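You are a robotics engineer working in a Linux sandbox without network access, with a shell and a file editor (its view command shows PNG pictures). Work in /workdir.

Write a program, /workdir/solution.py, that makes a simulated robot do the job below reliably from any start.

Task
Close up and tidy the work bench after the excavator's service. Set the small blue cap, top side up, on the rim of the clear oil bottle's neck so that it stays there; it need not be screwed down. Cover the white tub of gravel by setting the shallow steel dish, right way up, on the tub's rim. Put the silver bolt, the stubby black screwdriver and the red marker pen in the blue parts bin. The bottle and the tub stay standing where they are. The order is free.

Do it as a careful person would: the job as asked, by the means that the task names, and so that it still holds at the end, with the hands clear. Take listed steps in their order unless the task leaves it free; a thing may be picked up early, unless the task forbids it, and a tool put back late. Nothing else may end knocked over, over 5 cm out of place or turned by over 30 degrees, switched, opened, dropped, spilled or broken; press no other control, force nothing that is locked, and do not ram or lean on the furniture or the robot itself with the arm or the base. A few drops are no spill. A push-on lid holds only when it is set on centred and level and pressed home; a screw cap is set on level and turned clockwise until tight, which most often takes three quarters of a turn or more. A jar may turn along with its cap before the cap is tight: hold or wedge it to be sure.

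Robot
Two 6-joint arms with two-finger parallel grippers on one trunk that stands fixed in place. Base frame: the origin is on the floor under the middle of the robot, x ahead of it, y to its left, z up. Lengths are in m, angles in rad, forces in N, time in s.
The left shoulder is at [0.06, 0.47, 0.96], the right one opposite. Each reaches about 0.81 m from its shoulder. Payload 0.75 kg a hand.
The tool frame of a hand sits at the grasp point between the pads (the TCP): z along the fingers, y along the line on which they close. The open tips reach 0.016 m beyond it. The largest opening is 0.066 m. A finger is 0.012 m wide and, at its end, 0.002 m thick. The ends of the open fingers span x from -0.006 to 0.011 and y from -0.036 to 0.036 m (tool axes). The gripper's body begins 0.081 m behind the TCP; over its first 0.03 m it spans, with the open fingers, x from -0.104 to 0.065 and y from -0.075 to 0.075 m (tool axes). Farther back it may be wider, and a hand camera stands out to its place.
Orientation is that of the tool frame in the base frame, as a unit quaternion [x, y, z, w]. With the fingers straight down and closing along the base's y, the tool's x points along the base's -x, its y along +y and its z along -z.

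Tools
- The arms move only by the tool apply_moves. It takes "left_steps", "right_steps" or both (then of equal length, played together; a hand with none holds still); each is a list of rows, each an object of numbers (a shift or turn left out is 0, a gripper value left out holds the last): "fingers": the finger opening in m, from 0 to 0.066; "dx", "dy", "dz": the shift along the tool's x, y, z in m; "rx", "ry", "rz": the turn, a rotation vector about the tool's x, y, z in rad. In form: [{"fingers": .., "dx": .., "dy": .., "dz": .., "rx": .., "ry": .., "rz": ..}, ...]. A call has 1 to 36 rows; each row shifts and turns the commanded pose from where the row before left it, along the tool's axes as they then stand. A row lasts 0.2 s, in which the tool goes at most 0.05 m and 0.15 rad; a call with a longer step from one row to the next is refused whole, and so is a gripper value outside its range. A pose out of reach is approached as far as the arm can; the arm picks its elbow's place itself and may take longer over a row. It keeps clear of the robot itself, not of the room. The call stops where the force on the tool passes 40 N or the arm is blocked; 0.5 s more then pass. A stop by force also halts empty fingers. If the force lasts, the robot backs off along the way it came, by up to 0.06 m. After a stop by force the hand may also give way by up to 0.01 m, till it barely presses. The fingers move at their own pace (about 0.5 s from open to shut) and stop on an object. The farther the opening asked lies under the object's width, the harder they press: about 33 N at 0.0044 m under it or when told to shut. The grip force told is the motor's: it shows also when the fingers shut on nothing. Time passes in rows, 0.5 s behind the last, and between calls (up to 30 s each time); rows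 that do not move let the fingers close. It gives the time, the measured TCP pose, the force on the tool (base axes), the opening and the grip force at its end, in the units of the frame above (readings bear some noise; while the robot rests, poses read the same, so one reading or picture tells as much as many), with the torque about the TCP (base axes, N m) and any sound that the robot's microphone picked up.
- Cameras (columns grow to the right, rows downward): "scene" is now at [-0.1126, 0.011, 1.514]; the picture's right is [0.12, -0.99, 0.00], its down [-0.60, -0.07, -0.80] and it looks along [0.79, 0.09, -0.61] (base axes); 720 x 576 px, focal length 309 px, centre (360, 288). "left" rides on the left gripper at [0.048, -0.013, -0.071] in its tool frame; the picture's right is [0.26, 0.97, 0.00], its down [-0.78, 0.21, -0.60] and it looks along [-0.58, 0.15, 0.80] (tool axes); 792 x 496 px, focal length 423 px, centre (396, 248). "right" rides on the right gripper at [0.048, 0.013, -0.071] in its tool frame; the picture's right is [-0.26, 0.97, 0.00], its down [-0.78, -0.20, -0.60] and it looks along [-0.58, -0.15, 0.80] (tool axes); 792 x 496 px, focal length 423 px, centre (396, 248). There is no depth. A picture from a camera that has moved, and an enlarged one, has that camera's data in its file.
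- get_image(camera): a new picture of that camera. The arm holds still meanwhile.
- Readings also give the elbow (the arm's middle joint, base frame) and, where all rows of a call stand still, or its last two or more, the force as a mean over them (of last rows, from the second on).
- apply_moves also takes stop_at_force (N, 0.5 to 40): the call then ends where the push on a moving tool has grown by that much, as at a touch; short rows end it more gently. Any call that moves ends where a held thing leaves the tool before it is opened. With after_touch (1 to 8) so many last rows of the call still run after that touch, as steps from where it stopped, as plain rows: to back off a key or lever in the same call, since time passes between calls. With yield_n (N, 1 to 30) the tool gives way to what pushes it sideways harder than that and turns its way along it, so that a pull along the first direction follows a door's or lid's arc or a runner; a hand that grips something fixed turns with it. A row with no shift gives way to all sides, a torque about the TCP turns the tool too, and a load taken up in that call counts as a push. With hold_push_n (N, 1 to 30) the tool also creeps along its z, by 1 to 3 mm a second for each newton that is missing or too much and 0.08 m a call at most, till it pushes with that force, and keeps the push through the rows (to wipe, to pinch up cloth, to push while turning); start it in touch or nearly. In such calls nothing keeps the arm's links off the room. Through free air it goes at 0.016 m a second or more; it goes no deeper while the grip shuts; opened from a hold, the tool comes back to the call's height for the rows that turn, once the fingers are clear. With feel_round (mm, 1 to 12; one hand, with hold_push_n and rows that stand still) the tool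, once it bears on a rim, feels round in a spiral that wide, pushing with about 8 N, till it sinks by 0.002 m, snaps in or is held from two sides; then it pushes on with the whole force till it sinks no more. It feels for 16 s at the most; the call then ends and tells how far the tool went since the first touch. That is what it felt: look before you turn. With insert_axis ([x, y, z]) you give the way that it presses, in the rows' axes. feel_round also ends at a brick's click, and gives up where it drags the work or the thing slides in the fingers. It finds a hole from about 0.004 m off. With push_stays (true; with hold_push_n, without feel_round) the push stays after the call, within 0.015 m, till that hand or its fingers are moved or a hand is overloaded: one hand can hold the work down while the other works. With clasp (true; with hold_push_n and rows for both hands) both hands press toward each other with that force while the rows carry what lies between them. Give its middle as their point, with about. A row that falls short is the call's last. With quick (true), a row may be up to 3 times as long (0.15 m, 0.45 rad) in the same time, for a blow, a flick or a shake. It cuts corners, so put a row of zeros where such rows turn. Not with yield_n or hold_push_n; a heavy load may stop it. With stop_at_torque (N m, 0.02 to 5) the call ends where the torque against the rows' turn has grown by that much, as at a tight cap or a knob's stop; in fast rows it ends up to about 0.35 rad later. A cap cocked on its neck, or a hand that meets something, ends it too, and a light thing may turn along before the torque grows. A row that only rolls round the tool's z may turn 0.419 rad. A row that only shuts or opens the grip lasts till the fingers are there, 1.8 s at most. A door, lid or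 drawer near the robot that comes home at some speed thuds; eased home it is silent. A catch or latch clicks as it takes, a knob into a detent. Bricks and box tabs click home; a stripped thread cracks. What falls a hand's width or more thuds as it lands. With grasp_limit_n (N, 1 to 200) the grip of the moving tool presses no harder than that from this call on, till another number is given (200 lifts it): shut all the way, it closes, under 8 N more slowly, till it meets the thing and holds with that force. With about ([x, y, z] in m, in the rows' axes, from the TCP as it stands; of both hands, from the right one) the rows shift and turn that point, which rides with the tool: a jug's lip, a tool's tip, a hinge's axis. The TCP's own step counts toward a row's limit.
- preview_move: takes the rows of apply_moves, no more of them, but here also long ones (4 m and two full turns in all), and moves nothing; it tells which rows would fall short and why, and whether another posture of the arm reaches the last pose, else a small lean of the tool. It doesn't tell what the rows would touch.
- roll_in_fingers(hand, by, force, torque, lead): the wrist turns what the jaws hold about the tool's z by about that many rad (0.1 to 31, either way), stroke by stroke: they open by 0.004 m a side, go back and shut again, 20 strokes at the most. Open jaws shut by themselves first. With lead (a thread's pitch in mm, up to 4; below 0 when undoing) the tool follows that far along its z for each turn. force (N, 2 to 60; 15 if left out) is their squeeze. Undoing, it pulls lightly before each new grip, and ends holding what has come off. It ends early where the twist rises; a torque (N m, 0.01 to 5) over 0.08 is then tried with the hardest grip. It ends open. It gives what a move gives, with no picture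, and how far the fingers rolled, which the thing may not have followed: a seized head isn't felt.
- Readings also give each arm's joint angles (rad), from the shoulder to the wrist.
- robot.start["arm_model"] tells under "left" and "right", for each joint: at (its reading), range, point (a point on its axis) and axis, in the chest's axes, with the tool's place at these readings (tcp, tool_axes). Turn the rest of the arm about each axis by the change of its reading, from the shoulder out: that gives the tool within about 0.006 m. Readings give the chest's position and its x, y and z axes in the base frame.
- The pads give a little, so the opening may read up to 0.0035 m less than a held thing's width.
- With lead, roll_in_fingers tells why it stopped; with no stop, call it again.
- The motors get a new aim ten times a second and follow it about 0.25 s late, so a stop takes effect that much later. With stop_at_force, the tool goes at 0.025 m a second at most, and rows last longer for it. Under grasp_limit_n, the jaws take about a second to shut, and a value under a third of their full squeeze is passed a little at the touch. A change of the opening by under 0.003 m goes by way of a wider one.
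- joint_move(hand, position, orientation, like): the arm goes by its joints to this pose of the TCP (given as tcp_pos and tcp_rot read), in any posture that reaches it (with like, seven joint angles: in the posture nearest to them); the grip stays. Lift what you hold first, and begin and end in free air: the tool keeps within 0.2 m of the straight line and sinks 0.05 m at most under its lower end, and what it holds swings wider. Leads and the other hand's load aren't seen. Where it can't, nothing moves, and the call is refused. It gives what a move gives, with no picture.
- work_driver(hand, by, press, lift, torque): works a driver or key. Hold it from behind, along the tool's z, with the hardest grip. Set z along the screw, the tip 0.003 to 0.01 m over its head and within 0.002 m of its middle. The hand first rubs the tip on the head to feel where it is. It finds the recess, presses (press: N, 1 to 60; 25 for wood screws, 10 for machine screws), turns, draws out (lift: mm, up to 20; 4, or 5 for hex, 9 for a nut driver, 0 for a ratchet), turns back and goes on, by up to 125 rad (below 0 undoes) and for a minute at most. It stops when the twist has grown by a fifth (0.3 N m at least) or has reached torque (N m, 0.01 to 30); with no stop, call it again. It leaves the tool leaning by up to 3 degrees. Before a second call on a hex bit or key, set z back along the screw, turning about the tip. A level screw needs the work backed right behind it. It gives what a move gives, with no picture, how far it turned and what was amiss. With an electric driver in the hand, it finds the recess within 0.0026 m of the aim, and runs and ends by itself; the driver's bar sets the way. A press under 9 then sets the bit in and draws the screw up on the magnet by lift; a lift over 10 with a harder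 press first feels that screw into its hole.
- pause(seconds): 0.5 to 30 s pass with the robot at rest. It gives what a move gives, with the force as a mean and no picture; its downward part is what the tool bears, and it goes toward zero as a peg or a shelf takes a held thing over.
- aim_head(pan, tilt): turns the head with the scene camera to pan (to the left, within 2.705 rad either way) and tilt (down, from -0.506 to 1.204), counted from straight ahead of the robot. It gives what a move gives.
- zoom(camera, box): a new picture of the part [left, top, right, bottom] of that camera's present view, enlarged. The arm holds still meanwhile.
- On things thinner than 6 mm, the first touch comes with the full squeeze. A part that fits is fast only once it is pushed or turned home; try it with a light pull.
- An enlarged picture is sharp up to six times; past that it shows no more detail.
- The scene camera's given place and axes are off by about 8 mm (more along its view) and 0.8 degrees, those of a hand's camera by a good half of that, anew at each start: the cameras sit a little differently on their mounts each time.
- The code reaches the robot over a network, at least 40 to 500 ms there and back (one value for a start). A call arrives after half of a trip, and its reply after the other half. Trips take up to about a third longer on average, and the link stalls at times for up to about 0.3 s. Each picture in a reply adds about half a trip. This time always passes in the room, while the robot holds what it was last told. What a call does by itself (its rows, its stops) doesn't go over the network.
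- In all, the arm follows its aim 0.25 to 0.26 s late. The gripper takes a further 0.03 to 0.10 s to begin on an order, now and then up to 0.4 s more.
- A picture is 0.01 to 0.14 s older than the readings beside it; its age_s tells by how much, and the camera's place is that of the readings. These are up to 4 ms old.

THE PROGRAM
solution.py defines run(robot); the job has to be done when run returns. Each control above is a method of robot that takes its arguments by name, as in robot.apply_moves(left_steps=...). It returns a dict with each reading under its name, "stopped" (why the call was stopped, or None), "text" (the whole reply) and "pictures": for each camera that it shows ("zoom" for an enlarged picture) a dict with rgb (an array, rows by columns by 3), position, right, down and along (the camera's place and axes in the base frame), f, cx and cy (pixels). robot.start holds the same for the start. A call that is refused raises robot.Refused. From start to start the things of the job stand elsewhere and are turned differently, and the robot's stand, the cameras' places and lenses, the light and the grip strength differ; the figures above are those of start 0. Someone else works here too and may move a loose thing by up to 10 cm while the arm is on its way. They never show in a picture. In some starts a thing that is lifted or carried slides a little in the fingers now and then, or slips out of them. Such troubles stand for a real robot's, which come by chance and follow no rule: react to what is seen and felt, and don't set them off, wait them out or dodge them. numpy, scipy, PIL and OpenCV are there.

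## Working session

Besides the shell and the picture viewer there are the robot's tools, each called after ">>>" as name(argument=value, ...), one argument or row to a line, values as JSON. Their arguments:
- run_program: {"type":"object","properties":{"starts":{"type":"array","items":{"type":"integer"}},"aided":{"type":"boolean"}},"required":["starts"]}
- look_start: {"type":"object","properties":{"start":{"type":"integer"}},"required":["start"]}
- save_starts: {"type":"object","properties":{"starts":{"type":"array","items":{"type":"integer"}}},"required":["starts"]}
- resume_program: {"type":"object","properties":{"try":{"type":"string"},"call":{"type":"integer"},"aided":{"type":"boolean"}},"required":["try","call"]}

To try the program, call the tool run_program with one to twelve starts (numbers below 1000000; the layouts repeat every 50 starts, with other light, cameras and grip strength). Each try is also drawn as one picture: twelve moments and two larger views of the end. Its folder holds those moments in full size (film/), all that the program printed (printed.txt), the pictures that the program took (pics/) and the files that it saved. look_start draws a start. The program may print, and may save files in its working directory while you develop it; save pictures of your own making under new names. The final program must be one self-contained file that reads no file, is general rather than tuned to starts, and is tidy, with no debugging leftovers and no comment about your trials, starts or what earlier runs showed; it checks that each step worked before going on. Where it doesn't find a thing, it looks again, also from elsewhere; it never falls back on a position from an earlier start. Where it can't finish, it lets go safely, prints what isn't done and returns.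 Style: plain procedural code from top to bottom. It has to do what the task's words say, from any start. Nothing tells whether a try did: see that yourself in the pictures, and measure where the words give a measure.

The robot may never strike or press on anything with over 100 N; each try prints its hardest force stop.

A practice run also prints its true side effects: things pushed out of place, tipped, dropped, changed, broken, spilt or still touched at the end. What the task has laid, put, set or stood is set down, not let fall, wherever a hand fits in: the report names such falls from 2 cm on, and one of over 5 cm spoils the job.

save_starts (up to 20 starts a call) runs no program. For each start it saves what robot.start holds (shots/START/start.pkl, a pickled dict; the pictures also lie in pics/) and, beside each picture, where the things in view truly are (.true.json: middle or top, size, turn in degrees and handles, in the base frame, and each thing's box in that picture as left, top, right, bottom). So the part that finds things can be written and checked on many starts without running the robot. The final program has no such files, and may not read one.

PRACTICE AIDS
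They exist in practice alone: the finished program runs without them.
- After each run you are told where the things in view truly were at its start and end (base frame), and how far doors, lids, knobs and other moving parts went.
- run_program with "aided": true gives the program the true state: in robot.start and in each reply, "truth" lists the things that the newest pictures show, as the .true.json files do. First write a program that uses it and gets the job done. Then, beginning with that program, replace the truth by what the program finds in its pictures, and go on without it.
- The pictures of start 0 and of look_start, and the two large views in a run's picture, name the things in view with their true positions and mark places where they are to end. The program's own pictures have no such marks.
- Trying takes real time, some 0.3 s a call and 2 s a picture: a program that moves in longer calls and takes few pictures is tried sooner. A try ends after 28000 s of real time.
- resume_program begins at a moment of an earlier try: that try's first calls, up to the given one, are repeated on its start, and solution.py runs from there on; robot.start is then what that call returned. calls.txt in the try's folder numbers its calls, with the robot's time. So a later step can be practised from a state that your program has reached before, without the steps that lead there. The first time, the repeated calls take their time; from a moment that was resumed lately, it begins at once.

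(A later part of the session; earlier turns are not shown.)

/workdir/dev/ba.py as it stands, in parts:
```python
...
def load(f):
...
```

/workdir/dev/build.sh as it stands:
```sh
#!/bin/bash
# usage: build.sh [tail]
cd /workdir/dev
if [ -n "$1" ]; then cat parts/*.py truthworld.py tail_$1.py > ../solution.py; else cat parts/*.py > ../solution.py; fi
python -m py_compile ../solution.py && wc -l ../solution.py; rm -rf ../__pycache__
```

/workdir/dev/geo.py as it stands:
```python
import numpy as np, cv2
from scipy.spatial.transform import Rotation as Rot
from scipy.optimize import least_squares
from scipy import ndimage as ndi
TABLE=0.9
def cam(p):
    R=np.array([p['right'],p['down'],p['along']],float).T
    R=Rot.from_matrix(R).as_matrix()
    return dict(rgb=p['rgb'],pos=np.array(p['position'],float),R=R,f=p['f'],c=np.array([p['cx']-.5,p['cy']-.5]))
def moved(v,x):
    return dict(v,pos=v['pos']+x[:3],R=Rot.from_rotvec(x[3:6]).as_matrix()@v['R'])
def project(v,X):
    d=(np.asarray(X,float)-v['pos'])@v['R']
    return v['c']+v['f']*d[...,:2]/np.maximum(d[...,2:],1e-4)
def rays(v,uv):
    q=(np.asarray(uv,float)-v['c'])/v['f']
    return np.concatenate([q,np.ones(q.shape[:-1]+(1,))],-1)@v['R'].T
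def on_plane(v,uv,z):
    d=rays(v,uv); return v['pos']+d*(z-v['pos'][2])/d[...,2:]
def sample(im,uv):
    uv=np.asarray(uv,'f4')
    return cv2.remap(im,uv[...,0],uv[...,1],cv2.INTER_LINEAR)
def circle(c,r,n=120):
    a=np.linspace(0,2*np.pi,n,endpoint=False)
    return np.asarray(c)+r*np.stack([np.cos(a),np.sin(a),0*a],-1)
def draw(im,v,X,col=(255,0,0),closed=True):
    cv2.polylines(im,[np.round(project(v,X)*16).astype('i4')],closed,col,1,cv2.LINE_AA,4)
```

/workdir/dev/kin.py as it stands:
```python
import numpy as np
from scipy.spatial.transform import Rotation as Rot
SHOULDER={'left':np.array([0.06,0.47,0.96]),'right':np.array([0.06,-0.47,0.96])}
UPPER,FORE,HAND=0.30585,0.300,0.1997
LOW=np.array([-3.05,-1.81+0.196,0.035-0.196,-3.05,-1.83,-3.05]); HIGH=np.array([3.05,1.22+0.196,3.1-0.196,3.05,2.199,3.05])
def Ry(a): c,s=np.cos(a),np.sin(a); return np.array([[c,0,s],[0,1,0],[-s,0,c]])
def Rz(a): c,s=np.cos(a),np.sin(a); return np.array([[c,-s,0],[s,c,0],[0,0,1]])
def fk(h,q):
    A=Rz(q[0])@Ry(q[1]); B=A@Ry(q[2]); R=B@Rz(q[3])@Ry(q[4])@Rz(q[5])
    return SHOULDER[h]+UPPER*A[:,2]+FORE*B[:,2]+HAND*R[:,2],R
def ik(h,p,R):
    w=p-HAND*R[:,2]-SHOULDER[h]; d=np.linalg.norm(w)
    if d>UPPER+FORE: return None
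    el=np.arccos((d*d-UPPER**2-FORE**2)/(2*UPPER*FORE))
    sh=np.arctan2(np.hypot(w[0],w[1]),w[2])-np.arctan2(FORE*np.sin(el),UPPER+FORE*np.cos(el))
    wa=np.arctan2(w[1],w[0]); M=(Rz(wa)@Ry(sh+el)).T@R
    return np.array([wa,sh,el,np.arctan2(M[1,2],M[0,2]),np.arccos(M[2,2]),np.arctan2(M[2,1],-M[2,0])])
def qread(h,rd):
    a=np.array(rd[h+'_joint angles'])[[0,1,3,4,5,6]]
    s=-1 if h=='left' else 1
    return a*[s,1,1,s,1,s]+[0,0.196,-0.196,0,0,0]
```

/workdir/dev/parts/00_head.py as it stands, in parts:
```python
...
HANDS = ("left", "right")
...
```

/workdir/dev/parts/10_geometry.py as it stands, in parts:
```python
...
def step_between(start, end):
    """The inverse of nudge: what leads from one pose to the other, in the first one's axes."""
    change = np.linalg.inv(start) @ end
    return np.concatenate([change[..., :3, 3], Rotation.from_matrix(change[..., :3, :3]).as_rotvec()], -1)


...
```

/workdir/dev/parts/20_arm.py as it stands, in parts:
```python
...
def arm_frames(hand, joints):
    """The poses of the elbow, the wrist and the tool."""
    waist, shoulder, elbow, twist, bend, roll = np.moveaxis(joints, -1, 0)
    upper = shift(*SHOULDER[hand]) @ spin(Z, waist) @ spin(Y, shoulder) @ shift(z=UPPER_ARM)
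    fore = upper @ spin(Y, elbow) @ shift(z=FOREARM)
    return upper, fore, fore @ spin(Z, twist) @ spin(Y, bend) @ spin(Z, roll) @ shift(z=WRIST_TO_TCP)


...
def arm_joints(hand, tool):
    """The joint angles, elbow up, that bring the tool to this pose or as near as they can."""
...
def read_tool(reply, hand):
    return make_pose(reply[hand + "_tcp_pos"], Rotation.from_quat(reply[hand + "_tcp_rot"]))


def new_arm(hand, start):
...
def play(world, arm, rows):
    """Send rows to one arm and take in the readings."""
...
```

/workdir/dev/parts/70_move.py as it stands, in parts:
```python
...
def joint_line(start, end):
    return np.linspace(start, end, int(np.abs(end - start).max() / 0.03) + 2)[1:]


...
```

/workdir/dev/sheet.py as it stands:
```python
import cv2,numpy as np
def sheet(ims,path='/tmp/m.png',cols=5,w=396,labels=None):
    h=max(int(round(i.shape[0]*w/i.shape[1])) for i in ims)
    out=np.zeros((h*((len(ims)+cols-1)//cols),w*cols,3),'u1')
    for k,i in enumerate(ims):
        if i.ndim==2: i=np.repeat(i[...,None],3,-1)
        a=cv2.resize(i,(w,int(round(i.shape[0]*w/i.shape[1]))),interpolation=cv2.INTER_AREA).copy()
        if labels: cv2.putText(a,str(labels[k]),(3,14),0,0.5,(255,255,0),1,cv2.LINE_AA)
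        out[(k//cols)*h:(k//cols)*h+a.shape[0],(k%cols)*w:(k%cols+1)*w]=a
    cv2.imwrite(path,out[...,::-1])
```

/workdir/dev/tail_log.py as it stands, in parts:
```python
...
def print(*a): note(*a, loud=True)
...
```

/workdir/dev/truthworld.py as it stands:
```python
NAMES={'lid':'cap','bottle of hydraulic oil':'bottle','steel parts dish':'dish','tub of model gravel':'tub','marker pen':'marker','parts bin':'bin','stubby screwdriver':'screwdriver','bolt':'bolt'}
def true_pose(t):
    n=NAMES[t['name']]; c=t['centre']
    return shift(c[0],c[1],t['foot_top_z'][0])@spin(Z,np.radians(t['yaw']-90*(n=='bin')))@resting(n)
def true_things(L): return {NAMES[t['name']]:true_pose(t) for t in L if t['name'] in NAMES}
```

```bash
cd /workdir/dev; cat > tail_lag.py <<'E'
import time, pickle
np.set_printoptions(precision=0, suppress=True, linewidth=200)
def run(robot):
    D = []
    class Spy:
        def apply_moves(s, **k):
            r = robot.apply_moves(**k); s.last = r; return r
    spy = Spy()
    world = SimpleNamespace(robot=spy, arms={hand: new_arm(hand, robot.start) for hand in HANDS}, things={}, random=np.random.default_rng(0))
    arm = world.arms['left']
    def keep(tag, r): D.append((tag, arm.command, {k: v for k, v in r.items() if k != 'pictures'}))
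    keep('start', robot.start)
    def go(tag, c, n=None, still=0):
        path = joint_line(arm.command, c) if n is None else np.linspace(arm.command, c, n + 1)[1:]
        T = arm_frames('left', np.vstack([arm.command, path]))[2]
        rows = [dict(zip(("dx", "dy", "dz", "rx", "ry", "rz"), s)) for s in step_between(T[:-1], T[1:]).tolist()] + [{'dx': 0.0}] * still
        for k in range(0, len(rows), 36): play(world, arm, rows[k:k + 36])
        arm.command = c; keep(tag, spy.last)
    go('arrive', np.array([-0.85, 0.55, 0.87, 0.7, 1.4, 1.05]))
    for k in range(2): keep('pause', robot.pause(seconds=1.0))
    for k in range(6): play(world, arm, [{'dx': 0.0}]); keep('zero', spy.last)
    for k in range(10): go('roll', arm.command + [0, 0, 0, 0, 0, .006], 1)
    for k in range(2): keep('pause', robot.pause(seconds=1.0))
    for k in range(8): go('roll+still', arm.command + [0, 0, 0, 0, 0, .006], 1, 3)
    for k in range(8): go('roll4', arm.command + [0, 0, 0, 0, 0, .006], 4)
    for k in range(6): go('tiny', arm.command + [0, 0, 0, 0, 0, .0002], 1)
    for k in range(14): go('shoulder-', arm.command + [0, -.006, 0, 0, 0, 0], 1)
    for k in range(14): go('shoulder+', arm.command + [0, .006, 0, 0, 0, 0], 1)
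    pickle.dump(D, open('lag.pkl', 'wb'))
E
./build.sh lag; cat lag.py | head -40
```

```text
1353 ../solution.py
import pickle,sys
sys.path.insert(0,'dev')
from kin import *
from geo import *
ims=[]
for s in (0,1):
    st,log,data=pickle.load(open(f'runs/006_start{s}/log.pkl','rb'))
    for b in range(3):
        D=data[b*24:(b+1)*24]
        qc=np.array([d[1] for d in D]); qr=np.array([d[2] for d in D]); qi=np.array([d[3] for d in D])
        lag=(qr-qc)[1:]*1000; dq=np.diff(qr,axis=0)*1000
        print('start',s,'pose',b,'ik-read',np.round((qi-qr).mean(0)*1000,1),np.round((qi-qr).std(0)*1000,1))
        for j in range(6):
            up=lag[dq[:,j]>2.5,j]; dn=lag[dq[:,j]<-2.5,j]
            print('   j%d up %6.1f +-%4.1f (%d)  down %6.1f +-%4.1f (%d)  range %6.1f %6.1f'%(j,up.mean(),up.std(),len(up),dn.mean(),dn.std(),len(dn),lag[:,j].min(),lag[:,j].max()))
st,log,data=pickle.load(open(f'runs/006_start0/log.pkl','rb'))
im=np.zeros((1152,2160,3),'u1')
for i,(t,r,rd) in enumerate([l for l in log if l[0]=='hand']):
    a=r['pictures']['zoom']['rgb']; a=(255*(a/255.)**0.6).astype('u1')
    im[(i//3)*576:(i//3)*576+a.shape[0],(i%3)*720:(i%3)*720+a.shape[1]]=a
cv2.imwrite('/tmp/m.png',im[...,::-1])
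```

>>> run_program(
  starts=[4],
)

```text
start 4: the program ran to its end; ended at 101 s after 72 calls; force stops 0; side effects: none; picture: runs/014_start4/film.png
truly, at the start (base frame, m): lid middle [0.49, -0.35, 0.908], turned -90.0 degrees; bottle of hydraulic oil middle [0.335, -0.176, 0.994], turned 46.0 degrees; steel parts dish middle [0.57, 0.11, 0.921], turned -90.0 degrees; tub of model gravel middle [0.503, -0.077, 0.943], turned 114.0 degrees; marker pen middle [0.433, 0.487, 0.909], turned 151.0 degrees; parts bin middle [0.438, 0.299, 0.962], turned -85.0 degrees; stubby screwdriver middle [0.35, 0.151, 0.916], turned 76.0 degrees; bolt middle [0.356, 0.021, 0.909], turned -88.0 degrees
truly, at the end (base frame, m): lid middle [0.49, -0.35, 0.908], turned -90.0 degrees; bottle of hydraulic oil middle [0.335, -0.176, 0.994], turned 46.0 degrees; steel parts dish middle [0.57, 0.11, 0.921], turned -90.0 degrees; tub of model gravel middle [0.503, -0.077, 0.943], turned 114.0 degrees; marker pen middle [0.433, 0.487, 0.909], turned 151.0 degrees; parts bin middle [0.438, 0.299, 0.962], turned -85.0 degrees; stubby screwdriver middle [0.35, 0.151, 0.916], turned 76.0 degrees; bolt middle [0.356, 0.021, 0.909], turned -88.0 degrees; test card middle [0.72, 0.11, 0.901]; charger start key middle [0.752, 0.341, 0.941], slid to -0.0 (shut 0.0, open 0.002); left bench drawer middle [0.468, 0.365, 0.789], slid to 0.0 (shut 0.0, open 0.34); rubber stamp middle [0.85, 0.13, 0.939], turned -90.0 degrees; pack charger middle [0.828, 0.37, 0.92], turned -90.0 degrees; battery pack with the green stripe middle [0.88, 0.23, 0.914], turned -86.0 degrees
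truly, parts that move: left bench drawer slides from 0 (shut) to 340 (open) mm: 0 at the start, 0 to 0 on the way, 0 at the end; charger start key slides from 0 (shut) to 2 (open) mm: -0 at the start, -0 to -0 on the way, -0 at the end
```

```bash
cd /workdir/dev; python - <<'E'
exec(open('load.py').read())
np.set_printoptions(precision=4,suppress=True,linewidth=220)
D=pickle.load(open('/workdir/runs/014_start4/lag.pkl','rb'))
print(D[1][2]['text'])
print({k:v for k,v in D[1][2].items() if k!='text'})
print({k:v for k,v in D[0][2].items() if k.startswith('left')})
for tag,c,r in D:
    q=arm_joints('left',read_tool(r,'left')); j=np.array(r['left_joint angles'])[[0,1,3,4,5,6]]
    st=step_between(arm_frames('left',c)[2],read_tool(r,'left'))
    print('%-11s'%tag,'lag',' '.join('%6.1f'%x for x in (q-c)*1000),' jl',' '.join('%6.1f'%x for x in (j-c)*1000),' cart',' '.join('%6.1f'%x for x in st*1000), r['time'])
E
```

```text
time: 15.6
left_tcp_pos: [0.4904, 0.1682, 1.1267]
left_tcp_rot: [0.754, 0.542, 0.351, 0.121]
left_ft_force: [-0.6, -1.7, 5.0]
left_ft_torque: [0.09, 0.29, 0.24]
left_finger_gap: 0.0658
left_gripper_force: 0.0
left_joint angles: [0.852, 0.346, 0.0, 1.061, -0.689, 1.408, -1.045]
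left_elbow: [0.1636, 0.351, 1.2206]
right_tcp_pos: [0.3002, -0.4706, 1.1585]
right_tcp_rot: [0.001, 1.0, 0.0, -0.004]
right_ft_force: [-1.4, 0.1, -0.9]
right_ft_torque: [-0.02, -0.09, -0.01]
right_finger_gap: 0.066
right_gripper_force: 0.1
right_joint angles: [-0.003, -0.335, 0.0, 1.583, 0.0, 1.902, -0.002]
right_elbow: [0.0161, -0.4682, 1.2628]
left joints allow a turn about the tool's z of: [1.92, -4.014]
chest position: [0.0, -0.0, 0.9599]
chest axes: [[1.0, 0.0, 0.0], [0.0, 1.0, 0.0], [0.0, 0.0, 1.0]]
head pan, tilt: [0.133, 0.96]
{'stopped': None, 'time': 15.6, 'left_tcp_pos': [0.4904, 0.1682, 1.1267], 'left_tcp_rot': [0.754, 0.542, 0.351, 0.121], 'left_ft_force': [-0.6, -1.7, 5.0], 'left_ft_torque': [0.09, 0.29, 0.24], 'left_finger_gap': 0.0658, 'left_gripper_force': 0.0, 'left_joint angles': [0.852, 0.346, 0.0, 1.061, -0.689, 1.408, -1.045], 'left_elbow': [0.1636, 0.351, 1.2206], 'right_tcp_pos': [0.3002, -0.4706, 1.1585], 'right_tcp_rot': [0.001, 1.0, 0.0, -0.004], 'right_ft_force': [-1.4, 0.1, -0.9], 'right_ft_torque': [-0.02, -0.09, -0.01], 'right_finger_gap': 0.066, 'right_gripper_force': 0.1, 'right_joint angles': [-0.003, -0.335, 0.0, 1.583, 0.0, 1.902, -0.002], 'right_elbow': [0.0161, -0.4682, 1.2628], "left joints allow a turn about the tool's z of": [1.92, -4.014], 'chest position': [0.0, -0.0, 0.9599], 'chest axes': [[1.0, 0.0, 0.0], [0.0, 1.0, 0.0], [0.0, 0.0, 1.0]], 'head pan, tilt': [0.133, 0.96]}
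{'left_tcp_pos': [0.2472, 0.1522, 1.2118], 'left_tcp_rot': [0.001, 1.0, 0.003, -0.003], 'left_ft_force': [0.5, 0.0, 1.3], 'left_ft_torque': [0.0, -0.01, -0.02], 'left_finger_gap': 0.0658, 'left_gripper_force': 0.1, 'left_joint angles': [1.038, 0.225, 0.0, 0.735, 0.002, 2.19, 1.037], 'left_elbow': [0.1237, 0.3627, 1.2379]}
start       lag    0.0    0.0    0.0    0.0    0.0    0.0  jl 2075.3 -195.7  196.7    4.6   -0.8 2073.8  cart   -0.0    0.0    0.0    0.0   -0.0    0.0 0.0
arrive      lag   -2.2   -9.0   -4.9  -10.7    7.0   -6.8  jl 1702.0 -204.0  191.0 -1389.0    8.0 -2095.0  cart    1.1    0.4   -5.5    0.5  -11.0  -15.8 15.6
pause       lag   -1.5   -8.4   -2.5  -11.0    5.1   -4.9  jl 1702.0 -203.0  191.0 -1389.0    7.0 -2097.0  cart    0.7   -0.1   -4.5    1.5  -10.9  -12.5 17.4
pause       lag   -1.5   -6.8   -3.8  -10.8    6.8   -4.3  jl 1702.0 -203.0  193.0 -1389.0    7.0 -2097.0  cart    0.6   -0.2   -4.1    3.0   -9.8  -11.8 19.2
zero        lag   -1.5   -6.9   -3.3  -10.8    6.5   -4.6  jl 1702.0 -203.0  193.0 -1389.0    7.0 -2097.0  cart    0.6   -0.3   -4.0    3.0   -9.8  -11.8 20.2
zero        lag   -1.3   -6.8   -2.9  -10.8    5.9   -4.8  jl 1702.0 -203.0  193.0 -1389.0    7.0 -2097.0  cart    0.5   -0.3   -3.8    3.0   -9.8  -11.8 21.2
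zero        lag   -1.2   -7.2   -1.5  -10.7    5.1   -5.3  jl 1702.0 -203.0  193.0 -1389.0    7.0 -2097.0  cart    0.5   -0.4   -3.7    3.0   -9.8  -11.8 22.2
zero        lag   -1.1   -6.8   -1.1  -10.7    4.5   -5.8  jl 1702.0 -203.0  193.0 -1391.0    7.0 -2097.0  cart    0.3   -0.5   -3.4    3.0   -9.8  -11.8 23.2
zero        lag   -1.6   -5.7   -1.7   -9.0    5.2   -3.2  jl 1702.0 -201.0  193.0 -1391.0    7.0 -2097.0  cart    0.1   -0.5   -3.2    3.0   -8.1   -8.2 24.3
zero        lag   -1.6   -5.7   -1.3   -9.0    4.9   -3.5  jl 1702.0 -201.0  193.0 -1391.0    7.0 -2097.0  cart    0.1   -0.6   -3.1    3.0   -8.1   -8.2 25.3
roll        lag   -1.9   -4.0   -1.2   -4.5    3.7   -7.4  jl 1702.0 -201.0  196.0 -1395.0    1.0 -2105.0  cart    0.1   -0.2   -2.5    0.9   -4.5  -10.0 26.4
roll        lag   -1.5   -5.8    2.5   -5.1   -0.7  -12.2  jl 1702.0 -201.0  196.0 -1395.0    1.0 -2113.0  cart   -0.1   -0.2   -2.3   -1.1   -6.5  -14.2 27.4
roll        lag   -1.2   -4.1   -0.3   -6.4    2.2   -5.8  jl 1702.0 -201.0  196.0 -1395.0    1.0 -2131.0  cart   -0.1   -0.3   -2.1    1.2   -6.4   -8.8 28.4
roll        lag   -1.2   -4.8    1.2   -6.3    0.8    1.2  jl 1702.0 -201.0  196.0 -1395.0    1.0 -2149.0  cart   -0.2   -0.4   -2.1    0.5   -6.7   -1.3 29.5
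roll        lag   -0.9   -5.4    2.2   -6.3    0.3   -4.8  jl 1702.0 -201.0  196.0 -1395.0    1.0 -2157.0  cart   -0.0   -0.5   -2.0    0.5   -6.7   -7.3 30.5
roll        lag   -1.2   -4.8    2.1   -5.2    1.3    1.7  jl 1702.0 -201.0  196.0 -1395.0    1.0 -2175.0  cart   -0.0   -0.6   -1.9    1.1   -5.3   -0.1 31.5
roll        lag   -1.2   -5.5    3.7   -5.0   -0.1   -3.4  jl 1702.0 -199.0  196.0 -1395.0    1.0 -2181.0  cart   -0.1   -0.7   -1.8    0.4   -5.5   -4.6 32.5
roll        lag   -0.5   -2.9   -1.7   -7.3    4.4   -7.9  jl 1702.0 -199.0  196.0 -1395.0    1.0 -2187.0  cart   -0.1   -0.6   -1.7    3.6   -5.8  -11.6 33.5
roll        lag   -0.6   -4.1    0.7   -6.7    3.9    1.0  jl 1702.0 -199.0  196.0 -1395.0    3.0 -2207.0  cart    0.1   -0.9   -1.7    3.8   -5.3   -1.9 34.6
roll        lag   -0.4   -5.6    2.9   -6.9    1.5   -6.0  jl 1702.0 -199.0  196.0 -1395.0    5.0 -2215.0  cart    0.2   -0.9   -1.8    2.2   -6.3   -8.6 35.6
pause       lag   -0.6   -4.2    0.5   -6.4    3.2   -8.2  jl 1702.0 -199.0  195.0 -1395.0    5.0 -2215.0  cart    0.1   -0.7   -1.8    2.7   -5.4  -11.2 37.5
pause       lag   -0.8   -3.8   -0.4   -6.4    3.7   -8.0  jl 1702.0 -199.0  195.0 -1395.0    5.0 -2215.0  cart    0.1   -0.6   -1.9    2.7   -5.4  -11.2 39.3
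roll+still  lag   -0.9   -2.9   -4.2   -5.8    8.0   -0.7  jl 1702.0 -197.0  191.0 -1395.0   10.0 -2233.0  cart    0.6   -0.4   -2.4    4.0   -3.8   -5.5 41.0
roll+still  lag   -0.5   -0.8   -6.8   -6.7    4.6   -2.6  jl 1702.0 -197.0  191.0 -1395.0    3.0 -2241.0  cart   -0.0    0.5   -2.0    1.3   -6.0   -8.1 42.6
roll+still  lag   -0.3   -1.8   -4.5   -6.5    2.1    5.8  jl 1700.0 -197.0  191.0 -1395.0    3.0 -2261.0  cart   -0.0    0.5   -1.9   -0.2   -6.5    0.9 44.2
roll+still  lag   -0.1   -1.5   -5.0   -6.6    2.1    0.0  jl 1700.0 -197.0  191.0 -1395.0    3.0 -2267.0  cart    0.0    0.6   -1.8   -0.2   -6.5   -5.1 45.9
roll+still  lag    0.4   -1.3   -5.3   -6.7    1.9   -5.5  jl 1700.0 -197.0  189.0 -1395.0    3.0 -2273.0  cart    0.1    0.7   -1.6   -0.2   -6.5  -11.1 47.5
roll+still  lag    0.8   -0.5   -6.0   -7.4    2.8   -3.0  jl 1700.0 -196.0  191.0 -1395.0    3.0 -2291.0  cart    0.1    0.5   -1.3    1.1   -6.5   -9.0 49.1
roll+still  lag    0.1   -0.9   -4.3   -5.6    2.9   -7.2  jl 1700.0 -196.0  191.0 -1395.0    3.0 -2299.0  cart    0.1    0.3   -1.3    1.1   -4.9  -11.5 50.7
roll+still  lag    0.3    0.2   -5.9   -6.5    4.7    0.4  jl 1700.0 -196.0  191.0 -1395.0    3.0 -2317.0  cart   -0.0    0.2   -1.2    2.8   -5.0   -4.5 52.3
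roll4       lag    0.3   -0.3   -4.4   -6.8    4.9   -2.9  jl 1700.0 -196.0  191.0 -1395.0    5.0 -2325.0  cart   -0.1   -0.2   -1.0    3.8   -5.0   -7.2 54.0
roll4       lag    0.1    0.9    4.0   -6.5   -2.9   -7.7  jl 1700.0 -196.0  202.0 -1395.0   -4.0 -2332.0  cart   -2.1   -1.1    1.3    3.6   -6.0   -5.8 55.6
roll4       lag   -0.1   -0.6    7.3   -5.2   -5.8   -6.1  jl 1700.0 -196.0  202.0 -1395.0   -4.0 -2347.0  cart   -2.2   -1.2    1.4    1.6   -5.7   -2.7 57.2
roll4       lag    0.4    0.6   -0.9   -5.9    1.9   -8.0  jl 1700.0 -196.0  195.0 -1396.0    1.0 -2357.0  cart   -0.8   -0.6    0.1    3.9   -4.5   -9.5 58.9
roll4       lag    0.1    0.9   -2.6   -6.3    2.9   -2.1  jl 1700.0 -196.0  193.0 -1395.0    3.0 -2373.0  cart   -0.9   -0.4   -0.2    3.8   -5.0   -4.2 60.7
roll4       lag    0.5   -0.4    8.0   -6.4   -4.4   -7.8  jl 1700.0 -196.0  202.0 -1396.0   -2.0 -2381.0  cart   -2.2   -1.7    1.8    4.3   -5.8   -4.4 62.3
roll4       lag    0.3   -1.0    9.7   -5.4   -5.8   -2.3  jl 1700.0 -196.0  202.0 -1396.0   -2.0 -2399.0  cart   -2.2   -1.7    1.9    3.3   -5.4    2.0 63.9
roll4       lag    0.2    0.2    3.6   -6.0   -1.8   -5.2  jl 1700.0 -196.0  198.0 -1396.0   -2.0 -2409.0  cart   -1.7   -1.0    0.9    3.3   -5.4   -4.0 65.5
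tiny        lag   -0.4    0.0    4.0   -3.9   -2.0   -6.2  jl 1700.0 -194.0  198.0 -1396.0    0.0 -2409.2  cart   -1.6   -0.9    0.8    2.4   -3.8   -4.0 66.6
tiny        lag   -0.4    0.7    2.2   -4.0   -1.2   -5.7  jl 1700.0 -194.0  196.0 -1396.0    0.0 -2409.4  cart   -1.5   -0.7    0.7    2.4   -3.8   -4.2 67.6
tiny        lag   -0.4    0.7    2.2   -4.0   -1.2   -5.9  jl 1700.0 -194.0  196.0 -1396.0    0.0 -2409.6  cart   -1.5   -0.7    0.7    2.4   -3.8   -4.4 68.6
tiny        lag   -0.4    0.7    2.2   -4.0   -1.2   -6.1  jl 1700.0 -194.0  196.0 -1396.0    0.0 -2409.8  cart   -1.5   -0.7    0.7    2.4   -3.8   -4.6 69.7
tiny        lag   -0.4    0.7    2.6   -4.0   -1.4   -6.5  jl 1700.0 -194.0  196.0 -1396.0    0.0 -2410.0  cart   -1.6   -0.8    0.8    2.4   -3.8   -4.8 70.7
tiny        lag   -0.2    0.9    2.7   -4.0   -1.7   -6.7  jl 1700.0 -194.0  198.0 -1396.0    0.0 -2410.2  cart   -1.6   -0.7    0.9    2.4   -3.8   -5.0 71.7
shoulder-   lag   -0.2    7.5   -0.2   -3.5    2.9   -2.3  jl 1700.0 -188.0  195.0 -1396.0    5.0 -2413.2  cart   -2.9   -1.6    3.0    9.4   -1.1    1.9 72.8
shoulder-   lag    0.3   12.2   -6.5   -6.3    8.8    3.1  jl 1700.0 -182.0  188.0 -1396.0   10.0 -2418.2  cart   -3.5   -1.8    3.7   14.8   -1.6    5.5 73.8
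shoulder-   lag   -1.6   19.5   -8.9   -4.2   11.1    0.7  jl 1702.0 -176.0  188.0 -1396.0   10.0 -2415.2  cart   -5.8   -2.3    5.6   19.1    1.2    7.9 74.8
shoulder-   lag   -2.4   25.0   -4.8   -1.0    8.8   -3.4  jl 1702.0 -170.0  189.0 -1396.0   10.0 -2413.2  cart   -8.0   -3.3    8.5   22.5    4.5   10.9 75.8
shoulder-   lag   -2.6   30.7   -4.8   -1.0    9.0   -3.4  jl 1702.0 -166.0  191.0 -1396.0    8.0 -2413.2  cart   -9.9   -4.0   10.9   27.0    5.6   14.7 76.9
shoulder-   lag   -1.5   24.7    2.0   -3.9   -1.9   -0.7  jl 1702.0 -170.0  196.0 -1396.0    0.0 -2415.2  cart   -9.7   -3.3   10.3   19.0   -0.5   16.6 77.9
shoulder-   lag   -1.1   28.0    2.6   -4.9   -1.4    3.6  jl 1702.0 -168.0  198.0 -1396.0    0.0 -2418.2  cart  -10.9   -4.0   11.9   23.0   -0.4   22.9 78.9
shoulder-   lag   -1.0   31.5    2.4   -4.6   -1.4   -1.2  jl 1702.0 -163.0  198.0 -1396.0    0.0 -2413.2  cart  -11.8   -4.4   13.3   25.5    0.6   20.2 79.9
shoulder-   lag   -1.2   26.1    2.6   -4.9   -1.2   -0.2  jl 1702.0 -170.0  198.0 -1396.0    0.0 -2413.2  cart  -10.2   -3.8   11.0   21.6   -0.7   17.9 81.0
shoulder-   lag   -1.4   28.7    3.2   -3.0    2.5    2.0  jl 1702.0 -165.0  196.0 -1396.0    5.0 -2417.2  cart  -10.6   -4.9   12.2   26.8    2.9   22.7 82.1
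shoulder-   lag   -0.8   28.6    4.7   -4.3   -0.8    0.1  jl 1702.0 -166.0  198.0 -1396.0    1.0 -2415.2  cart  -11.0   -4.7   12.7   25.5    1.0   21.0 83.2
shoulder-   lag   -1.4   25.2    4.4   -3.2    0.2   -0.6  jl 1702.0 -169.0  198.0 -1396.0    1.0 -2415.2  cart   -9.9   -4.4   11.0   23.1    1.4   18.6 84.2
shoulder-   lag   -0.6   28.6    1.4   -6.7    1.6    0.8  jl 1702.0 -168.0  198.0 -1396.0    1.0 -2415.2  cart  -10.8   -4.5   12.0   26.2   -0.8   19.1 85.2
shoulder-   lag   -1.0   25.3    2.1   -3.7    1.4   -0.5  jl 1702.0 -171.0  198.0 -1396.0    1.0 -2415.2  cart   -9.5   -4.0   10.6   22.8    1.2   16.9 86.2
shoulder+   lag   -0.5   17.6    5.9   -5.8   -2.9   -0.5  jl 1702.0 -177.0  202.0 -1396.0    0.0 -2413.2  cart   -7.9   -3.4    8.5   16.9   -2.6   13.7 87.2
shoulder+   lag   -1.8   11.5    6.6   -3.4   -2.8   -2.0  jl 1702.0 -185.0  202.0 -1396.0   -4.0 -2413.2  cart   -6.2   -2.7    5.8   11.4   -2.0   10.2 88.3
shoulder+   lag   -1.8    4.4   10.6   -3.1   -2.2    0.1  jl 1702.0 -191.0  203.0 -1396.0    0.0 -2417.2  cart   -4.4   -3.0    3.7    9.5   -2.1   10.4 89.3
shoulder+   lag   -2.0   -1.0    8.7   -3.2   -1.2    0.8  jl 1702.0 -197.0  203.0 -1396.0    0.0 -2417.2  cart   -2.4   -2.1    1.0    5.0   -3.1    6.6 90.3
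shoulder+   lag   -1.4   -7.4    9.2   -3.7   -6.2   -3.5  jl 1702.0 -203.0  203.0 -1396.0   -4.0 -2413.2  cart   -0.5   -0.6   -1.4   -3.8   -6.1   -2.0 91.4
shoulder+   lag   -1.2  -14.0   11.1   -4.4   -8.1   -1.5  jl 1702.0 -209.0  205.0 -1396.0   -5.0 -2413.2  cart    1.2   -0.1   -3.7   -8.8   -8.0   -3.2 92.4
shoulder+   lag   -2.1  -12.0    8.4   -4.0   -4.0   -2.8  jl 1702.0 -208.0  205.0 -1396.0   -5.0 -2413.2  cart    0.8   -0.3   -3.6   -6.1   -6.8   -4.3 93.4
shoulder+   lag   -1.7  -15.7    9.3   -4.1   -5.7   -1.3  jl 1702.0 -212.0  205.0 -1396.0   -5.0 -2413.2  cart    1.9    0.1   -4.9   -9.6   -7.8   -4.8 94.5
shoulder+   lag   -1.4   -5.2    1.5   -5.5    5.1    0.1  jl 1702.0 -202.0  200.0 -1396.0    5.0 -2413.2  cart    0.2   -1.1   -2.2    3.2   -4.6   -2.1 95.6
shoulder+   lag   -1.4  -12.6    6.4   -5.7   -2.0   -1.9  jl 1702.0 -208.0  202.0 -1395.0    0.0 -2415.2  cart    1.4   -0.3   -4.2   -5.2   -7.7   -5.8 96.6
shoulder+   lag   -1.7  -13.8    6.3   -5.1   -2.6   -1.2  jl 1702.0 -209.0  202.0 -1395.0   -2.0 -2413.2  cart    1.8    0.0   -4.8   -7.1   -7.8   -5.6 97.7
shoulder+   lag   -1.3  -13.5    6.9   -6.0   -3.3   -0.5  jl 1702.0 -210.0  203.0 -1395.0   -2.0 -2413.2  cart    1.6   -0.1   -4.4   -6.5   -8.4   -4.8 98.7
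shoulder+   lag   -1.5  -11.4    6.5   -4.8   -3.6   -2.6  jl 1702.0 -209.0  203.0 -1395.0   -4.0 -2413.2  cart    1.0   -0.1   -3.7   -6.1   -7.3   -5.5 99.8
shoulder+   lag   -1.5  -17.4   10.6   -4.7   -5.7   -1.9  jl 1702.0 -211.0  205.0 -1396.0   -4.0 -2413.2  cart    2.3   -0.1   -5.2   -9.6   -8.3   -6.0 100.8
```

```bash
cd /workdir; cut -c1-260 runs/012_start4/notes.txt | sed -n 1,140p
```

```text
[3 t=6 c=0]     fingers 66.0 -> 65.8
[5 t=8 c=0]     fingers 66.0 -> 66.0
[41 t=78 c=23]  search bin 0.63/5.4 bin err [-2.6  0.5  0.5] true [438. 299. 962.] tilt 0 yaw -85.0
[41 t=78 c=24]  search tub 0.59/6.8 tub err [-3.2 -0.3 -0.5] true [503. -77. 943.] tilt 0 yaw 114.0
[41 t=78 c=25]  search dish 0.49/6.4 dish err [-3.   0.2  0. ] true [570. 110. 921.] tilt 0 yaw -90.0
[41 t=78 c=39]  search bottle 0.38/4.9 bottle err [-4.1 -0.1  0. ] true [ 335. -176.  994.] tilt 0 yaw 46.0
[41 t=78 c=40]  search cap 0.69/5.4 cap err [-4. -1.  0.] true [ 490. -350.  908.] tilt 0 yaw -90.0
[41 t=78 c=44]  search marker 0.57/2.9 marker err [-2.9 -0.7  0. ] true [433. 487. 909.] tilt 0 yaw 151.0
[41 t=78 c=63]  search screwdriver 0.37/5.7 screwdriver err [-2.4 -0.  -3. ] true [350. 151. 916.] tilt 0 yaw 76.0
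[41 t=78 c=88]  search bolt 0.47/4.3 bolt err [-3.1  0.  -1.7] true [356.  21. 909.] tilt 0 yaw -88.0
[41 t=78 c=90] PLAN marker left bin  cost 2.56 worst 1.00 lean 11.00
[42 t=112 c=90]     fingers 29.0 -> 28.9
[44 t=112 c=91]   look 15 tcp [ 295.  475. 1163.] gap 28.9  | marker 0.63/0.7 0.60/0.9 moved 0.3mm 0d marker err [-3.1 -0.5  0. ] true [433. 487. 909.] tilt 0 yaw 151.0 
[47 t=122 c=92]   look 17 tcp [ 407.  500. 1031.] gap 28.9  | marker 0.54/0.4 0.59/0.9 moved 0.3mm 0d marker err [-2.8 -0.5  0. ] true [433. 487. 909.] tilt 0 yaw 151.0 
[50 t=130 c=92]     settle [0.1 1.2 0.5]
[52 t=130 c=93]   look 19 tcp [405. 500. 947.] gap 28.9  | marker 0.72/0.5 0.61/0.8 moved 0.2mm 0d marker err [-3.  -0.6  0. ] true [433. 487. 909.] tilt 0 yaw 151.0 
[52 t=130 c=93]     settle [-0.3  0.5  0.2]
[58 t=139 c=93]     settle [ 0.1 -0.   0. ]
[60 t=139 c=94]   look 21 tcp [406. 501. 919.] gap 28.9  | marker 0.38/0.3 0.41/0.2 moved 40.7mm 180d marker err [ 32.1 -21.    0. ] true [433. 487. 909.] tilt 0 yaw 151.0 
[60 t=139 c=94] Setback: the marker is not between the fingers.
[61 t=142 c=94]     fingers 29.0 -> 28.9
[62 t=144 c=96] PLAN marker left bin  cost 3.32 worst 0.98 lean 13.00
[63 t=147 c=96]     fingers 29.0 -> 28.9
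[65 t=147 c=97]   look 23 tcp [406. 502. 947.] gap 28.9  | marker 0.74/0.5 0.62/0.8 moved 40.5mm 180d marker err [-2.8 -0.5  0. ] true [433. 487. 909.] tilt 0 yaw 151.0 
[68 t=170 c=97]     settle [-0.4 -0.6  0.6]
[70 t=170 c=98]   look 25 tcp [437. 471. 947.] gap 28.9  | marker 0.65/0.7 0.61/0.7 moved 0.3mm 0d marker err [-3.1 -0.6  0. ] true [433. 487. 909.] tilt 0 yaw 151.0 
[70 t=170 c=98]     settle [-0.3 -0.6  1.6]
[76 t=179 c=98]     settle [ 0.1 -0.3 -0.3]
[78 t=179 c=99]   look 27 tcp [440. 477. 921.] gap 28.9  | marker 0.62/0.7 0.57/0.5 moved 0.2mm 0d marker err [-3.  -0.6  0. ] true [433. 487. 909.] tilt 0 yaw 151.0 
[78 t=179 c=99]     settle [ 0.1 -0.5 -0.7]
[79 t=182 c=99]     fingers 0.0 -> 15.5
[82 t=184 c=102]   look 29 tcp [439. 476. 946.] gap 15.5  | bin 0.00/0.0 0.56/1.0 moved 1.2mm 1d bin err [-3.7  1.1  0.5] true [438. 299. 962.] tilt 0 yaw -85.0 | marker 0.35/0.2 0.51/0.6 moved 0.6mm 0d marker err [-2.8 -0.8  0.1] true [431. 486. 934.] tilt 0 
[86 t=198 c=103]   look 31 tcp [ 421.  315. 1021.] gap 15.5  | bin 0.15/0.1 0.55/0.8 moved 0.1mm 0d bin err [-3.8  1.2  0.5] true [438. 299. 962.] tilt 0 yaw -85.0 | marker 0.39/0.2 0.62/0.9 moved 1.8mm 1d marker err [-1.6  1.9 -0.3] true [ 425.  300. 1007.] t
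[88 t=206 c=104]     settle [1.4 1.3 1.1]
[90 t=206 c=105]   look 33 tcp [420. 312. 939.] gap 15.5  | bin 0.00/0.0 0.43/0.9 moved 4.8mm 1d bin err [-8.3 -0.6  0.5] true [438. 299. 962.] tilt 0 yaw -85.0 | marker 0.39/0.2 0.30/0.6 moved 0.8mm 3d marker err [-1.3  1.8  1. ] true [425. 297. 925.] tilt 15
[91 t=209 c=105]     settle [-1.4 -0.3 -0.2]
[93 t=209 c=106]   look 35 tcp [416. 313. 940.] gap 15.5  | bin 0.04/0.0 0.37/0.9 moved 2.5mm 0d bin err [-5.8 -0.1  0.5] true [438. 299. 962.] tilt 0 yaw -85.0 | marker 0.39/0.2 0.32/0.5 moved 1.3mm 0d marker err [-1.   1.4  1.5] true [421. 298. 927.] tilt 15
[95 t=214 c=107]     settle [ 0.4  0.  -0.7]
[96 t=216 c=107]     fingers 29.0 -> 29.5
[100 t=221 c=108]   look 37 tcp [417. 313. 993.] gap 29.5  | marker 0.75/0.5 0.59/0.6 moved 0.4mm 1d marker err [-1.2  0.5  1. ] true [423. 297. 913.] tilt 18 yaw -71.0 
[100 t=221 c=110] PLAN screwdriver left bin  cost 0.87 worst 0.63 lean 11.00
[101 t=227 c=110]     fingers 45.0 -> 44.5
[103 t=227 c=111]   look 39 tcp [416. 314. 993.] gap 44.5  | screwdriver 0.00/0.0 0.36/1.0 moved 0.7mm 2d screwdriver err [-1.9  0.5 -3. ] true [350. 151. 916.] tilt 0 yaw 76.0 
[107 t=241 c=113]   look 41 tcp [ 331.  112. 1034.] gap 44.5  | screwdriver 0.34/0.4 0.34/1.0 moved 0.2mm 1d screwdriver err [-2.1  0.4 -3. ] true [350. 151. 916.] tilt 0 yaw 76.0 
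[108 t=247 c=113]     settle [-1.6  1.9 -0.6]
[110 t=247 c=114]   look 43 tcp [333. 118. 952.] gap 44.5  | screwdriver 0.61/0.5 0.06/0.3 moved 1.2mm 2d screwdriver err [-2.9 -0.4 -3. ] true [350. 151. 916.] tilt 0 yaw 76.0 
[113 t=254 c=114]     settle [-0.3  0.4 -0.1]
[115 t=257 c=114]     settle [ 0.4  0.4 -0.1]
[117 t=257 c=117]   look 45 tcp [337. 118. 923.] gap 44.5  | screwdriver 0.51/0.6 -0.02/0.1 moved 0.4mm 2d screwdriver err [-3.2 -0.  -3. ] true [350. 151. 916.] tilt 0 yaw 76.0 
[121 t=265 c=117]     settle [-0.6 -1.2  0.5]
[122 t=267 c=117]     fingers 0.0 -> 33.4
[125 t=268 c=120]   look 47 tcp [334. 119. 944.] gap 33.4  | bin 0.00/0.0 0.57/0.6 moved 2.3mm 0d bin err [-3.5  0.3  0.5] true [438. 299. 962.] tilt 0 yaw -85.0 | screwdriver 0.69/0.5 0.00/0.0 moved 6.0mm 12d screwdriver err [-1.7 -1.  -9.2] true [348. 153. 9
[129 t=285 c=124]   look 49 tcp [ 468.  332. 1024.] gap 33.4  | bin 0.18/0.1 0.56/0.8 moved 0.7mm 0d bin err [-3.5  1.   0.5] true [438. 299. 962.] tilt 0 yaw -85.0 | screwdriver 0.52/0.4 0.47/0.6 moved 4.7mm 5d screwdriver err [-0.4  1.2 -3.2] true [ 477.  29
[131 t=295 c=124]     settle [0.7 1.3 1.3]
[133 t=295 c=126]   look 51 tcp [467. 340. 939.] gap 33.4  | bin -0.04/0.0 0.50/0.9 moved 0.6mm 0d bin err [-3.6  0.4  0.5] true [438. 299. 962.] tilt 0 yaw -85.0 | screwdriver 0.39/0.4 0.52/0.6 moved 0.6mm 2d screwdriver err [-0.   0.8 -4. ] true [473. 305. 9
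[134 t=299 c=126]     settle [-0.1  1.   0.2]
[135 t=300 c=126]     fingers 45.0 -> 45.4
[139 t=305 c=127]   look 53 tcp [457. 339. 996.] gap 45.4  | screwdriver 0.54/0.4 0.50/1.0 moved 2.9mm 4d screwdriver err [-2.4  0.6 -2. ] true [471. 306. 920.] tilt 22 yaw -85.0 
[139 t=305 c=132] PLAN bolt left bin ends cost 1.65 worst 0.84 lean 10.00
[140 t=314 c=132]     fingers 66.0 -> 66.1
[142 t=314 c=133]   look 55 tcp [456. 339. 996.] gap 66.1  | bolt 0.00/0.0 0.49/1.0 moved 1.2mm 1d bolt err [-2.8  0.5 -1.7] true [356.  21. 909.] tilt 0 yaw -88.0 
[146 t=329 c=134]   look 57 tcp [ 352.   21. 1030.] gap 66.1  | bolt 0.49/1.0 0.51/1.0 moved 0.3mm 1d bolt err [-2.8  0.2 -1.7] true [356.  21. 909.] tilt 0 yaw -88.0 
[150 t=339 c=134]     settle [ 1.2  0.2 -0.5]
[152 t=339 c=135]   look 59 tcp [350.  20. 948.] gap 66.1  | bolt 0.56/1.0 0.12/0.0 moved 0.7mm 0d bolt err [-3.4  0.5 -1.7] true [356.  21. 909.] tilt 0 yaw -88.0 
[154 t=343 c=135]     settle [0.4 0.7 0.9]
[160 t=351 c=135]     settle [ 0.3 -0.2 -1.9]
[162 t=351 c=136]   look 61 tcp [348.  22. 920.] gap 66.1  | bolt 0.55/0.9 0.06/0.0 moved 0.1mm 1d bolt err [-3.4  0.4 -1.7] true [356.  21. 909.] tilt 0 yaw -88.0 
[163 t=354 c=136]     settle [-0.5  0.7  0.3]
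[164 t=356 c=136]     fingers 0.0 -> 56.4
[167 t=358 c=137]   look 63 tcp [348.  22. 943.] gap 56.4  | bin 0.00/0.0 0.37/0.8 moved 0.2mm 0d bin err [-3.4  0.4  0.5] true [438. 299. 962.] tilt 0 yaw -85.0 | bolt 0.57/0.7 0.12/0.0 moved 6.1mm 13d bolt err [-5.   1.7 -7.8] true [356.  21. 935.] tilt 1 ya
[170 t=368 c=140]   look 65 tcp [ 424.  274. 1018.] gap 56.4  | bin 0.24/0.1 0.48/0.8 moved 4.9mm 0d bin err [-8.3  0.3  0.5] true [438. 299. 962.] tilt 0 yaw -85.0 | bolt 0.60/0.7 0.18/0.1 moved 5.6mm 8d bolt err [-2.7 -1.1 -2.3] true [ 426.  276. 1009.] tilt
[174 t=378 c=140]     settle [-2.  -0.4 -2.2]
[176 t=378 c=141]   look 67 tcp [421. 263. 933.] gap 56.0  | bin -0.04/0.0 0.41/0.7 moved 1.2mm 0d bin err [-7.8 -0.8  0.5] true [438. 299. 962.] tilt 0 yaw -85.0 | bolt 0.40/0.6 0.05/0.0 moved 12.2mm 6d bolt err [-7.   4.5  4. ] true [423. 265. 927.] tilt 21 
[181 t=387 c=141]     settle [-1.6  0.9 -1.2]
[183 t=387 c=142]   look 69 tcp [427. 257. 931.] gap 56.3  | bin 0.01/0.0 0.39/0.7 moved 2.1mm 2d bin err [-9.7  0.1  0.5] true [438. 299. 962.] tilt 0 yaw -85.0 | bolt 0.33/0.7 0.06/0.0 moved 1.9mm 1d bolt err [-7.6  4.9  5. ] true [429. 260. 926.] tilt 15 ya
[188 t=395 c=142]     settle [0.4 0.  3.5]
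[189 t=397 c=142]     fingers 66.0 -> 66.2
[193 t=404 c=144]   look 71 tcp [413. 275. 968.] gap 66.2  | bolt -0.03/0.8 -0.34/0.7 moved 0.0mm 0d bolt err [ -5.9   6.1 -10.7] true [425. 261. 923.] tilt 23 yaw 5.0 {'bolt'}
[193 t=404 c=144] Setback: the bolt is not where it was expected.
[194 t=407 c=144]     fingers 66.0 -> 66.2
[222 t=456 c=157]  search bolt LOST
[222 t=456 c=157] stock {'bolt'} {'marker': True, 'screwdriver': True, 'bolt': False, 'dish': False, 'cap': False}
[222 t=456 c=162] PLAN dish left tub  cost 0.80 worst 0.70 lean 40.00
[223 t=479 c=162]     fingers 26.0 -> 26.0
[225 t=479 c=163]   look 81 tcp [ 263.  492. 1148.] gap 26.0  | dish 0.00/0.0 0.55/1.0 moved 0.2mm 0d dish err [-3.1  0.2  0. ] true [570. 110. 921.] tilt 0 yaw -90.0 {'bolt'}
[228 t=488 c=164]   look 83 tcp [ 497.  153. 1057.] gap 26.0  | dish 0.56/0.4 0.52/0.4 moved 0.7mm 0d dish err [-3.5  0.8  0. ] true [570. 110. 921.] tilt 0 yaw -90.0 {'bolt'}
[234 t=508 c=164]     settle [ 10.6   5.8 -15.1]
[236 t=508 c=165]   look 85 tcp [502. 157. 984.] gap 26.1  | dish 0.62/0.6 0.16/0.2 moved 1.3mm 0d dish err [-2.6  1.1  0. ] true [569. 111. 921.] tilt 0 yaw -89.0 {'bolt'}
[242 t=523 c=165]     settle [ 11.    5.6 -15.9]
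[244 t=523 c=166]   look 87 tcp [501. 158. 984.] gap 26.1  | dish 0.62/0.6 0.18/0.2 moved 1.0mm 0d dish err [-3.2  0.8  0. ] true [569. 112. 921.] tilt 0 yaw -89.0 {'bolt'}
[247 t=531 c=166]     settle [ 1.5 -0.3  0.6]
[249 t=531 c=167]   look 89 tcp [502. 161. 964.] gap 26.1  | dish 0.49/0.6 0.13/0.3 moved 0.1mm 0d dish err [-3.3  0.8  0. ] true [569. 112. 921.] tilt 0 yaw -89.0 {'bolt'}
[250 t=534 c=167]     settle [0.6 0.6 1.8]
[256 t=547 c=167]     settle [  7.4   2.1 -11.7]
[258 t=547 c=167]   look 91 tcp [505. 155. 951.] gap 26.1  | dish 0.49/0.6 0.11/0.2 moved 0.4mm 0d dish err [-3.4  1.2  0. ] true [569. 112. 921.] tilt 0 yaw -89.0 {'bolt'}
[258 t=547 c=167] Setback: the dish is not between the fingers.
[259 t=550 c=167]     fingers 26.0 -> 26.1
[287 t=601 c=183]  search bolt LOST
[287 t=601 c=184] stock {'bolt'} {'marker': True, 'screwdriver': True, 'bolt': False, 'dish': False, 'cap': False}
[287 t=601 c=188] PLAN dish left tub  cost 0.79 worst 0.70 lean 40.00
[288 t=626 c=188]     fingers 26.0 -> 26.1
[290 t=626 c=189]   look 101 tcp [ 262.  493. 1147.] gap 26.1  | dish 0.00/0.0 0.53/1.0 moved 0.6mm 0d dish err [-3.4  0.6  0. ] true [569. 112. 921.] tilt 0 yaw -89.0 {'bolt'}
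[293 t=635 c=190]   look 103 tcp [ 496.  155. 1028.] gap 26.1  | dish 0.40/0.4 0.34/0.2 moved 0.3mm 0d dish err [-3.6  0.4  0. ] true [569. 112. 921.] tilt 0 yaw -89.0 {'bolt'}
[299 t=654 c=190]     settle [ 13.3   5.7 -16.9]
[301 t=654 c=191]   look 105 tcp [498. 156. 987.] gap 26.0  | dish 0.48/0.6 0.23/0.2 moved 1.7mm 0d dish err [-3.1  1.2  0. ] true [567. 112. 921.] tilt 0 yaw -92.0 {'bolt'}
[304 t=662 c=191]     settle [-0.1 -0.5  0.4]
[306 t=662 c=192]   look 107 tcp [496. 156. 964.] gap 26.0  | dish 0.51/0.6 -0.01/0.2 moved 0.2mm 0d dish err [-2.8  1.1  0. ] true [567. 112. 921.] tilt 0 yaw -92.0 {'bolt'}
[306 t=662 c=192]     settle [ 0.2 -1.1 -0.4]
[312 t=677 c=192]     settle [-2.3 -5.7  4.5]
[314 t=677 c=192]   look 109 tcp [501. 155. 931.] gap 25.8  | dish 0.39/0.4 0.06/0.2 moved 2.0mm 0d dish err [-2.9  0.2  0. ] true [569. 113. 921.] tilt 0 yaw -92.0 {'bolt'}
[314 t=677 c=192] Setback: the dish is not between the fingers.
[315 t=680 c=192]     fingers 26.0 -> 25.8
[343 t=730 c=208]  search bolt LOST
[343 t=730 c=209] stock {'bolt'} {'marker': True, 'screwdriver': True, 'bolt': False, 'dish': False, 'cap': False}
[343 t=730 c=213] PLAN dish left tub  cost 0.79 worst 0.70 lean 40.00
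[344 t=755 c=213]     fingers 26.0 -> 25.8
[346 t=755 c=214]   look 119 tcp [ 265.  492. 1147.] gap 25.8  | dish 0.00/0.0 0.54/1.0 moved 0.3mm 0d dish err [-2.6  0.6  0. ] true [563. 119. 921.] tilt 0 yaw -91.0 {'bolt'}
[350 t=768 c=215]   look 121 tcp [ 519.   51. 1029.] gap 25.8  | dish 0.45/0.5 0.06/0.3 moved 0.7mm 0d dish err [-2.8 -0.1  0. ] true [563. 119. 921.] tilt 0 yaw -91.0 {'bolt'}
[356 t=788 c=215]     settle [ 14.8  -6.5 -19.6]
[358 t=788 c=216]   look 123 tcp [518.  52. 989.] gap 25.8  | dish 0.34/0.6 -0.02/0.2 moved 0.0mm 0d dish err [-2.8 -0.1  0. ] true [563. 119. 921.] tilt 0 yaw -91.0 {'dish', 'bolt'}
[358 t=788 c=216] Setback: the dish is not where it was expected.
[359 t=790 c=216]     fingers 26.0 -> 25.8
[388 t=845 c=218]  search dish 0.43/3.8 dish err [-2.8  0.9  0. ] true [563. 119. 921.] tilt 0 yaw -91.0
[388 t=845 c=240]  search bolt LOST
[388 t=845 c=240] stock {'bolt'} {'marker': True, 'screwdriver': True, 'bolt': False, 'dish': False, 'cap': False}
[388 t=845 c=245] PLAN dish left tub  cost 0.79 worst 0.70 lean 40.00
[389 t=878 c=245]     fingers 26.0 -> 25.8
[391 t=878 c=247]   look 133 tcp [ 262.  491. 1148.] gap 25.8  | dish 0.00/0.0 0.53/1.0 moved 0.2mm 0d dish err [-2.9  0.8  0. ] true [563. 119. 921.] tilt 0 yaw -91.0 {'bolt'}
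[395 t=892 c=248]   look 135 tcp [ 517.   53. 1026.] gap 25.8  | dish 0.45/0.5 -0.00/0.2 moved 0.9mm 0d dish err [-2.7 -0.1  0. ] true [563. 119. 921.] tilt 0 yaw -91.0 {'bolt'}
[401 t=911 c=248]     settle [  5.7  -4.1 -12.6]
[403 t=911 c=249]   look 137 tcp [515.  55. 978.] gap 25.8  | dish 0.43/0.5 -0.04/0.1 moved 1.0mm 0d dish err [-1.8 -0.4  0. ] true [563. 119. 921.] tilt 0 yaw -91.0 {'bolt'}
[407 t=922 c=249]     settle [1.  1.5 1. ]
[409 t=922 c=250]   look 139 tcp [519.  51. 964.] gap 25.8  | dish 0.36/0.4 -0.05/0.1 moved 1.2mm 0d dish err [-2.8  0.3  0. ] true [563. 119. 921.] tilt 0 yaw -91.0 {'bolt'}
[412 t=931 c=250]     settle [ 0.   1.7 -0.1]
[418 t=944 c=250]     settle [  6.5  -4.1 -11.4]
[420 t=944 c=250]   look 141 tcp [521.  61. 952.] gap 25.8  | dish 0.35/0.4 -0.13/0.1 moved 0.0mm 0d dish err [-2.8  0.3  0. ] true [563. 119. 921.] tilt 0 yaw -91.0 {'dish', 'bolt'}
[420 t=944 c=250] Setback: the dish is not where it was expected.
[421 t=946 c=250]     fingers 26.0 -> 25.8
[450 t=1001 c=253]  search dish 0.44/3.7 dish err [-2.7  0.9  0. ] true [563. 119. 921.] tilt 0 yaw -91.0
[450 t=1001 c=272]  search bolt LOST
```

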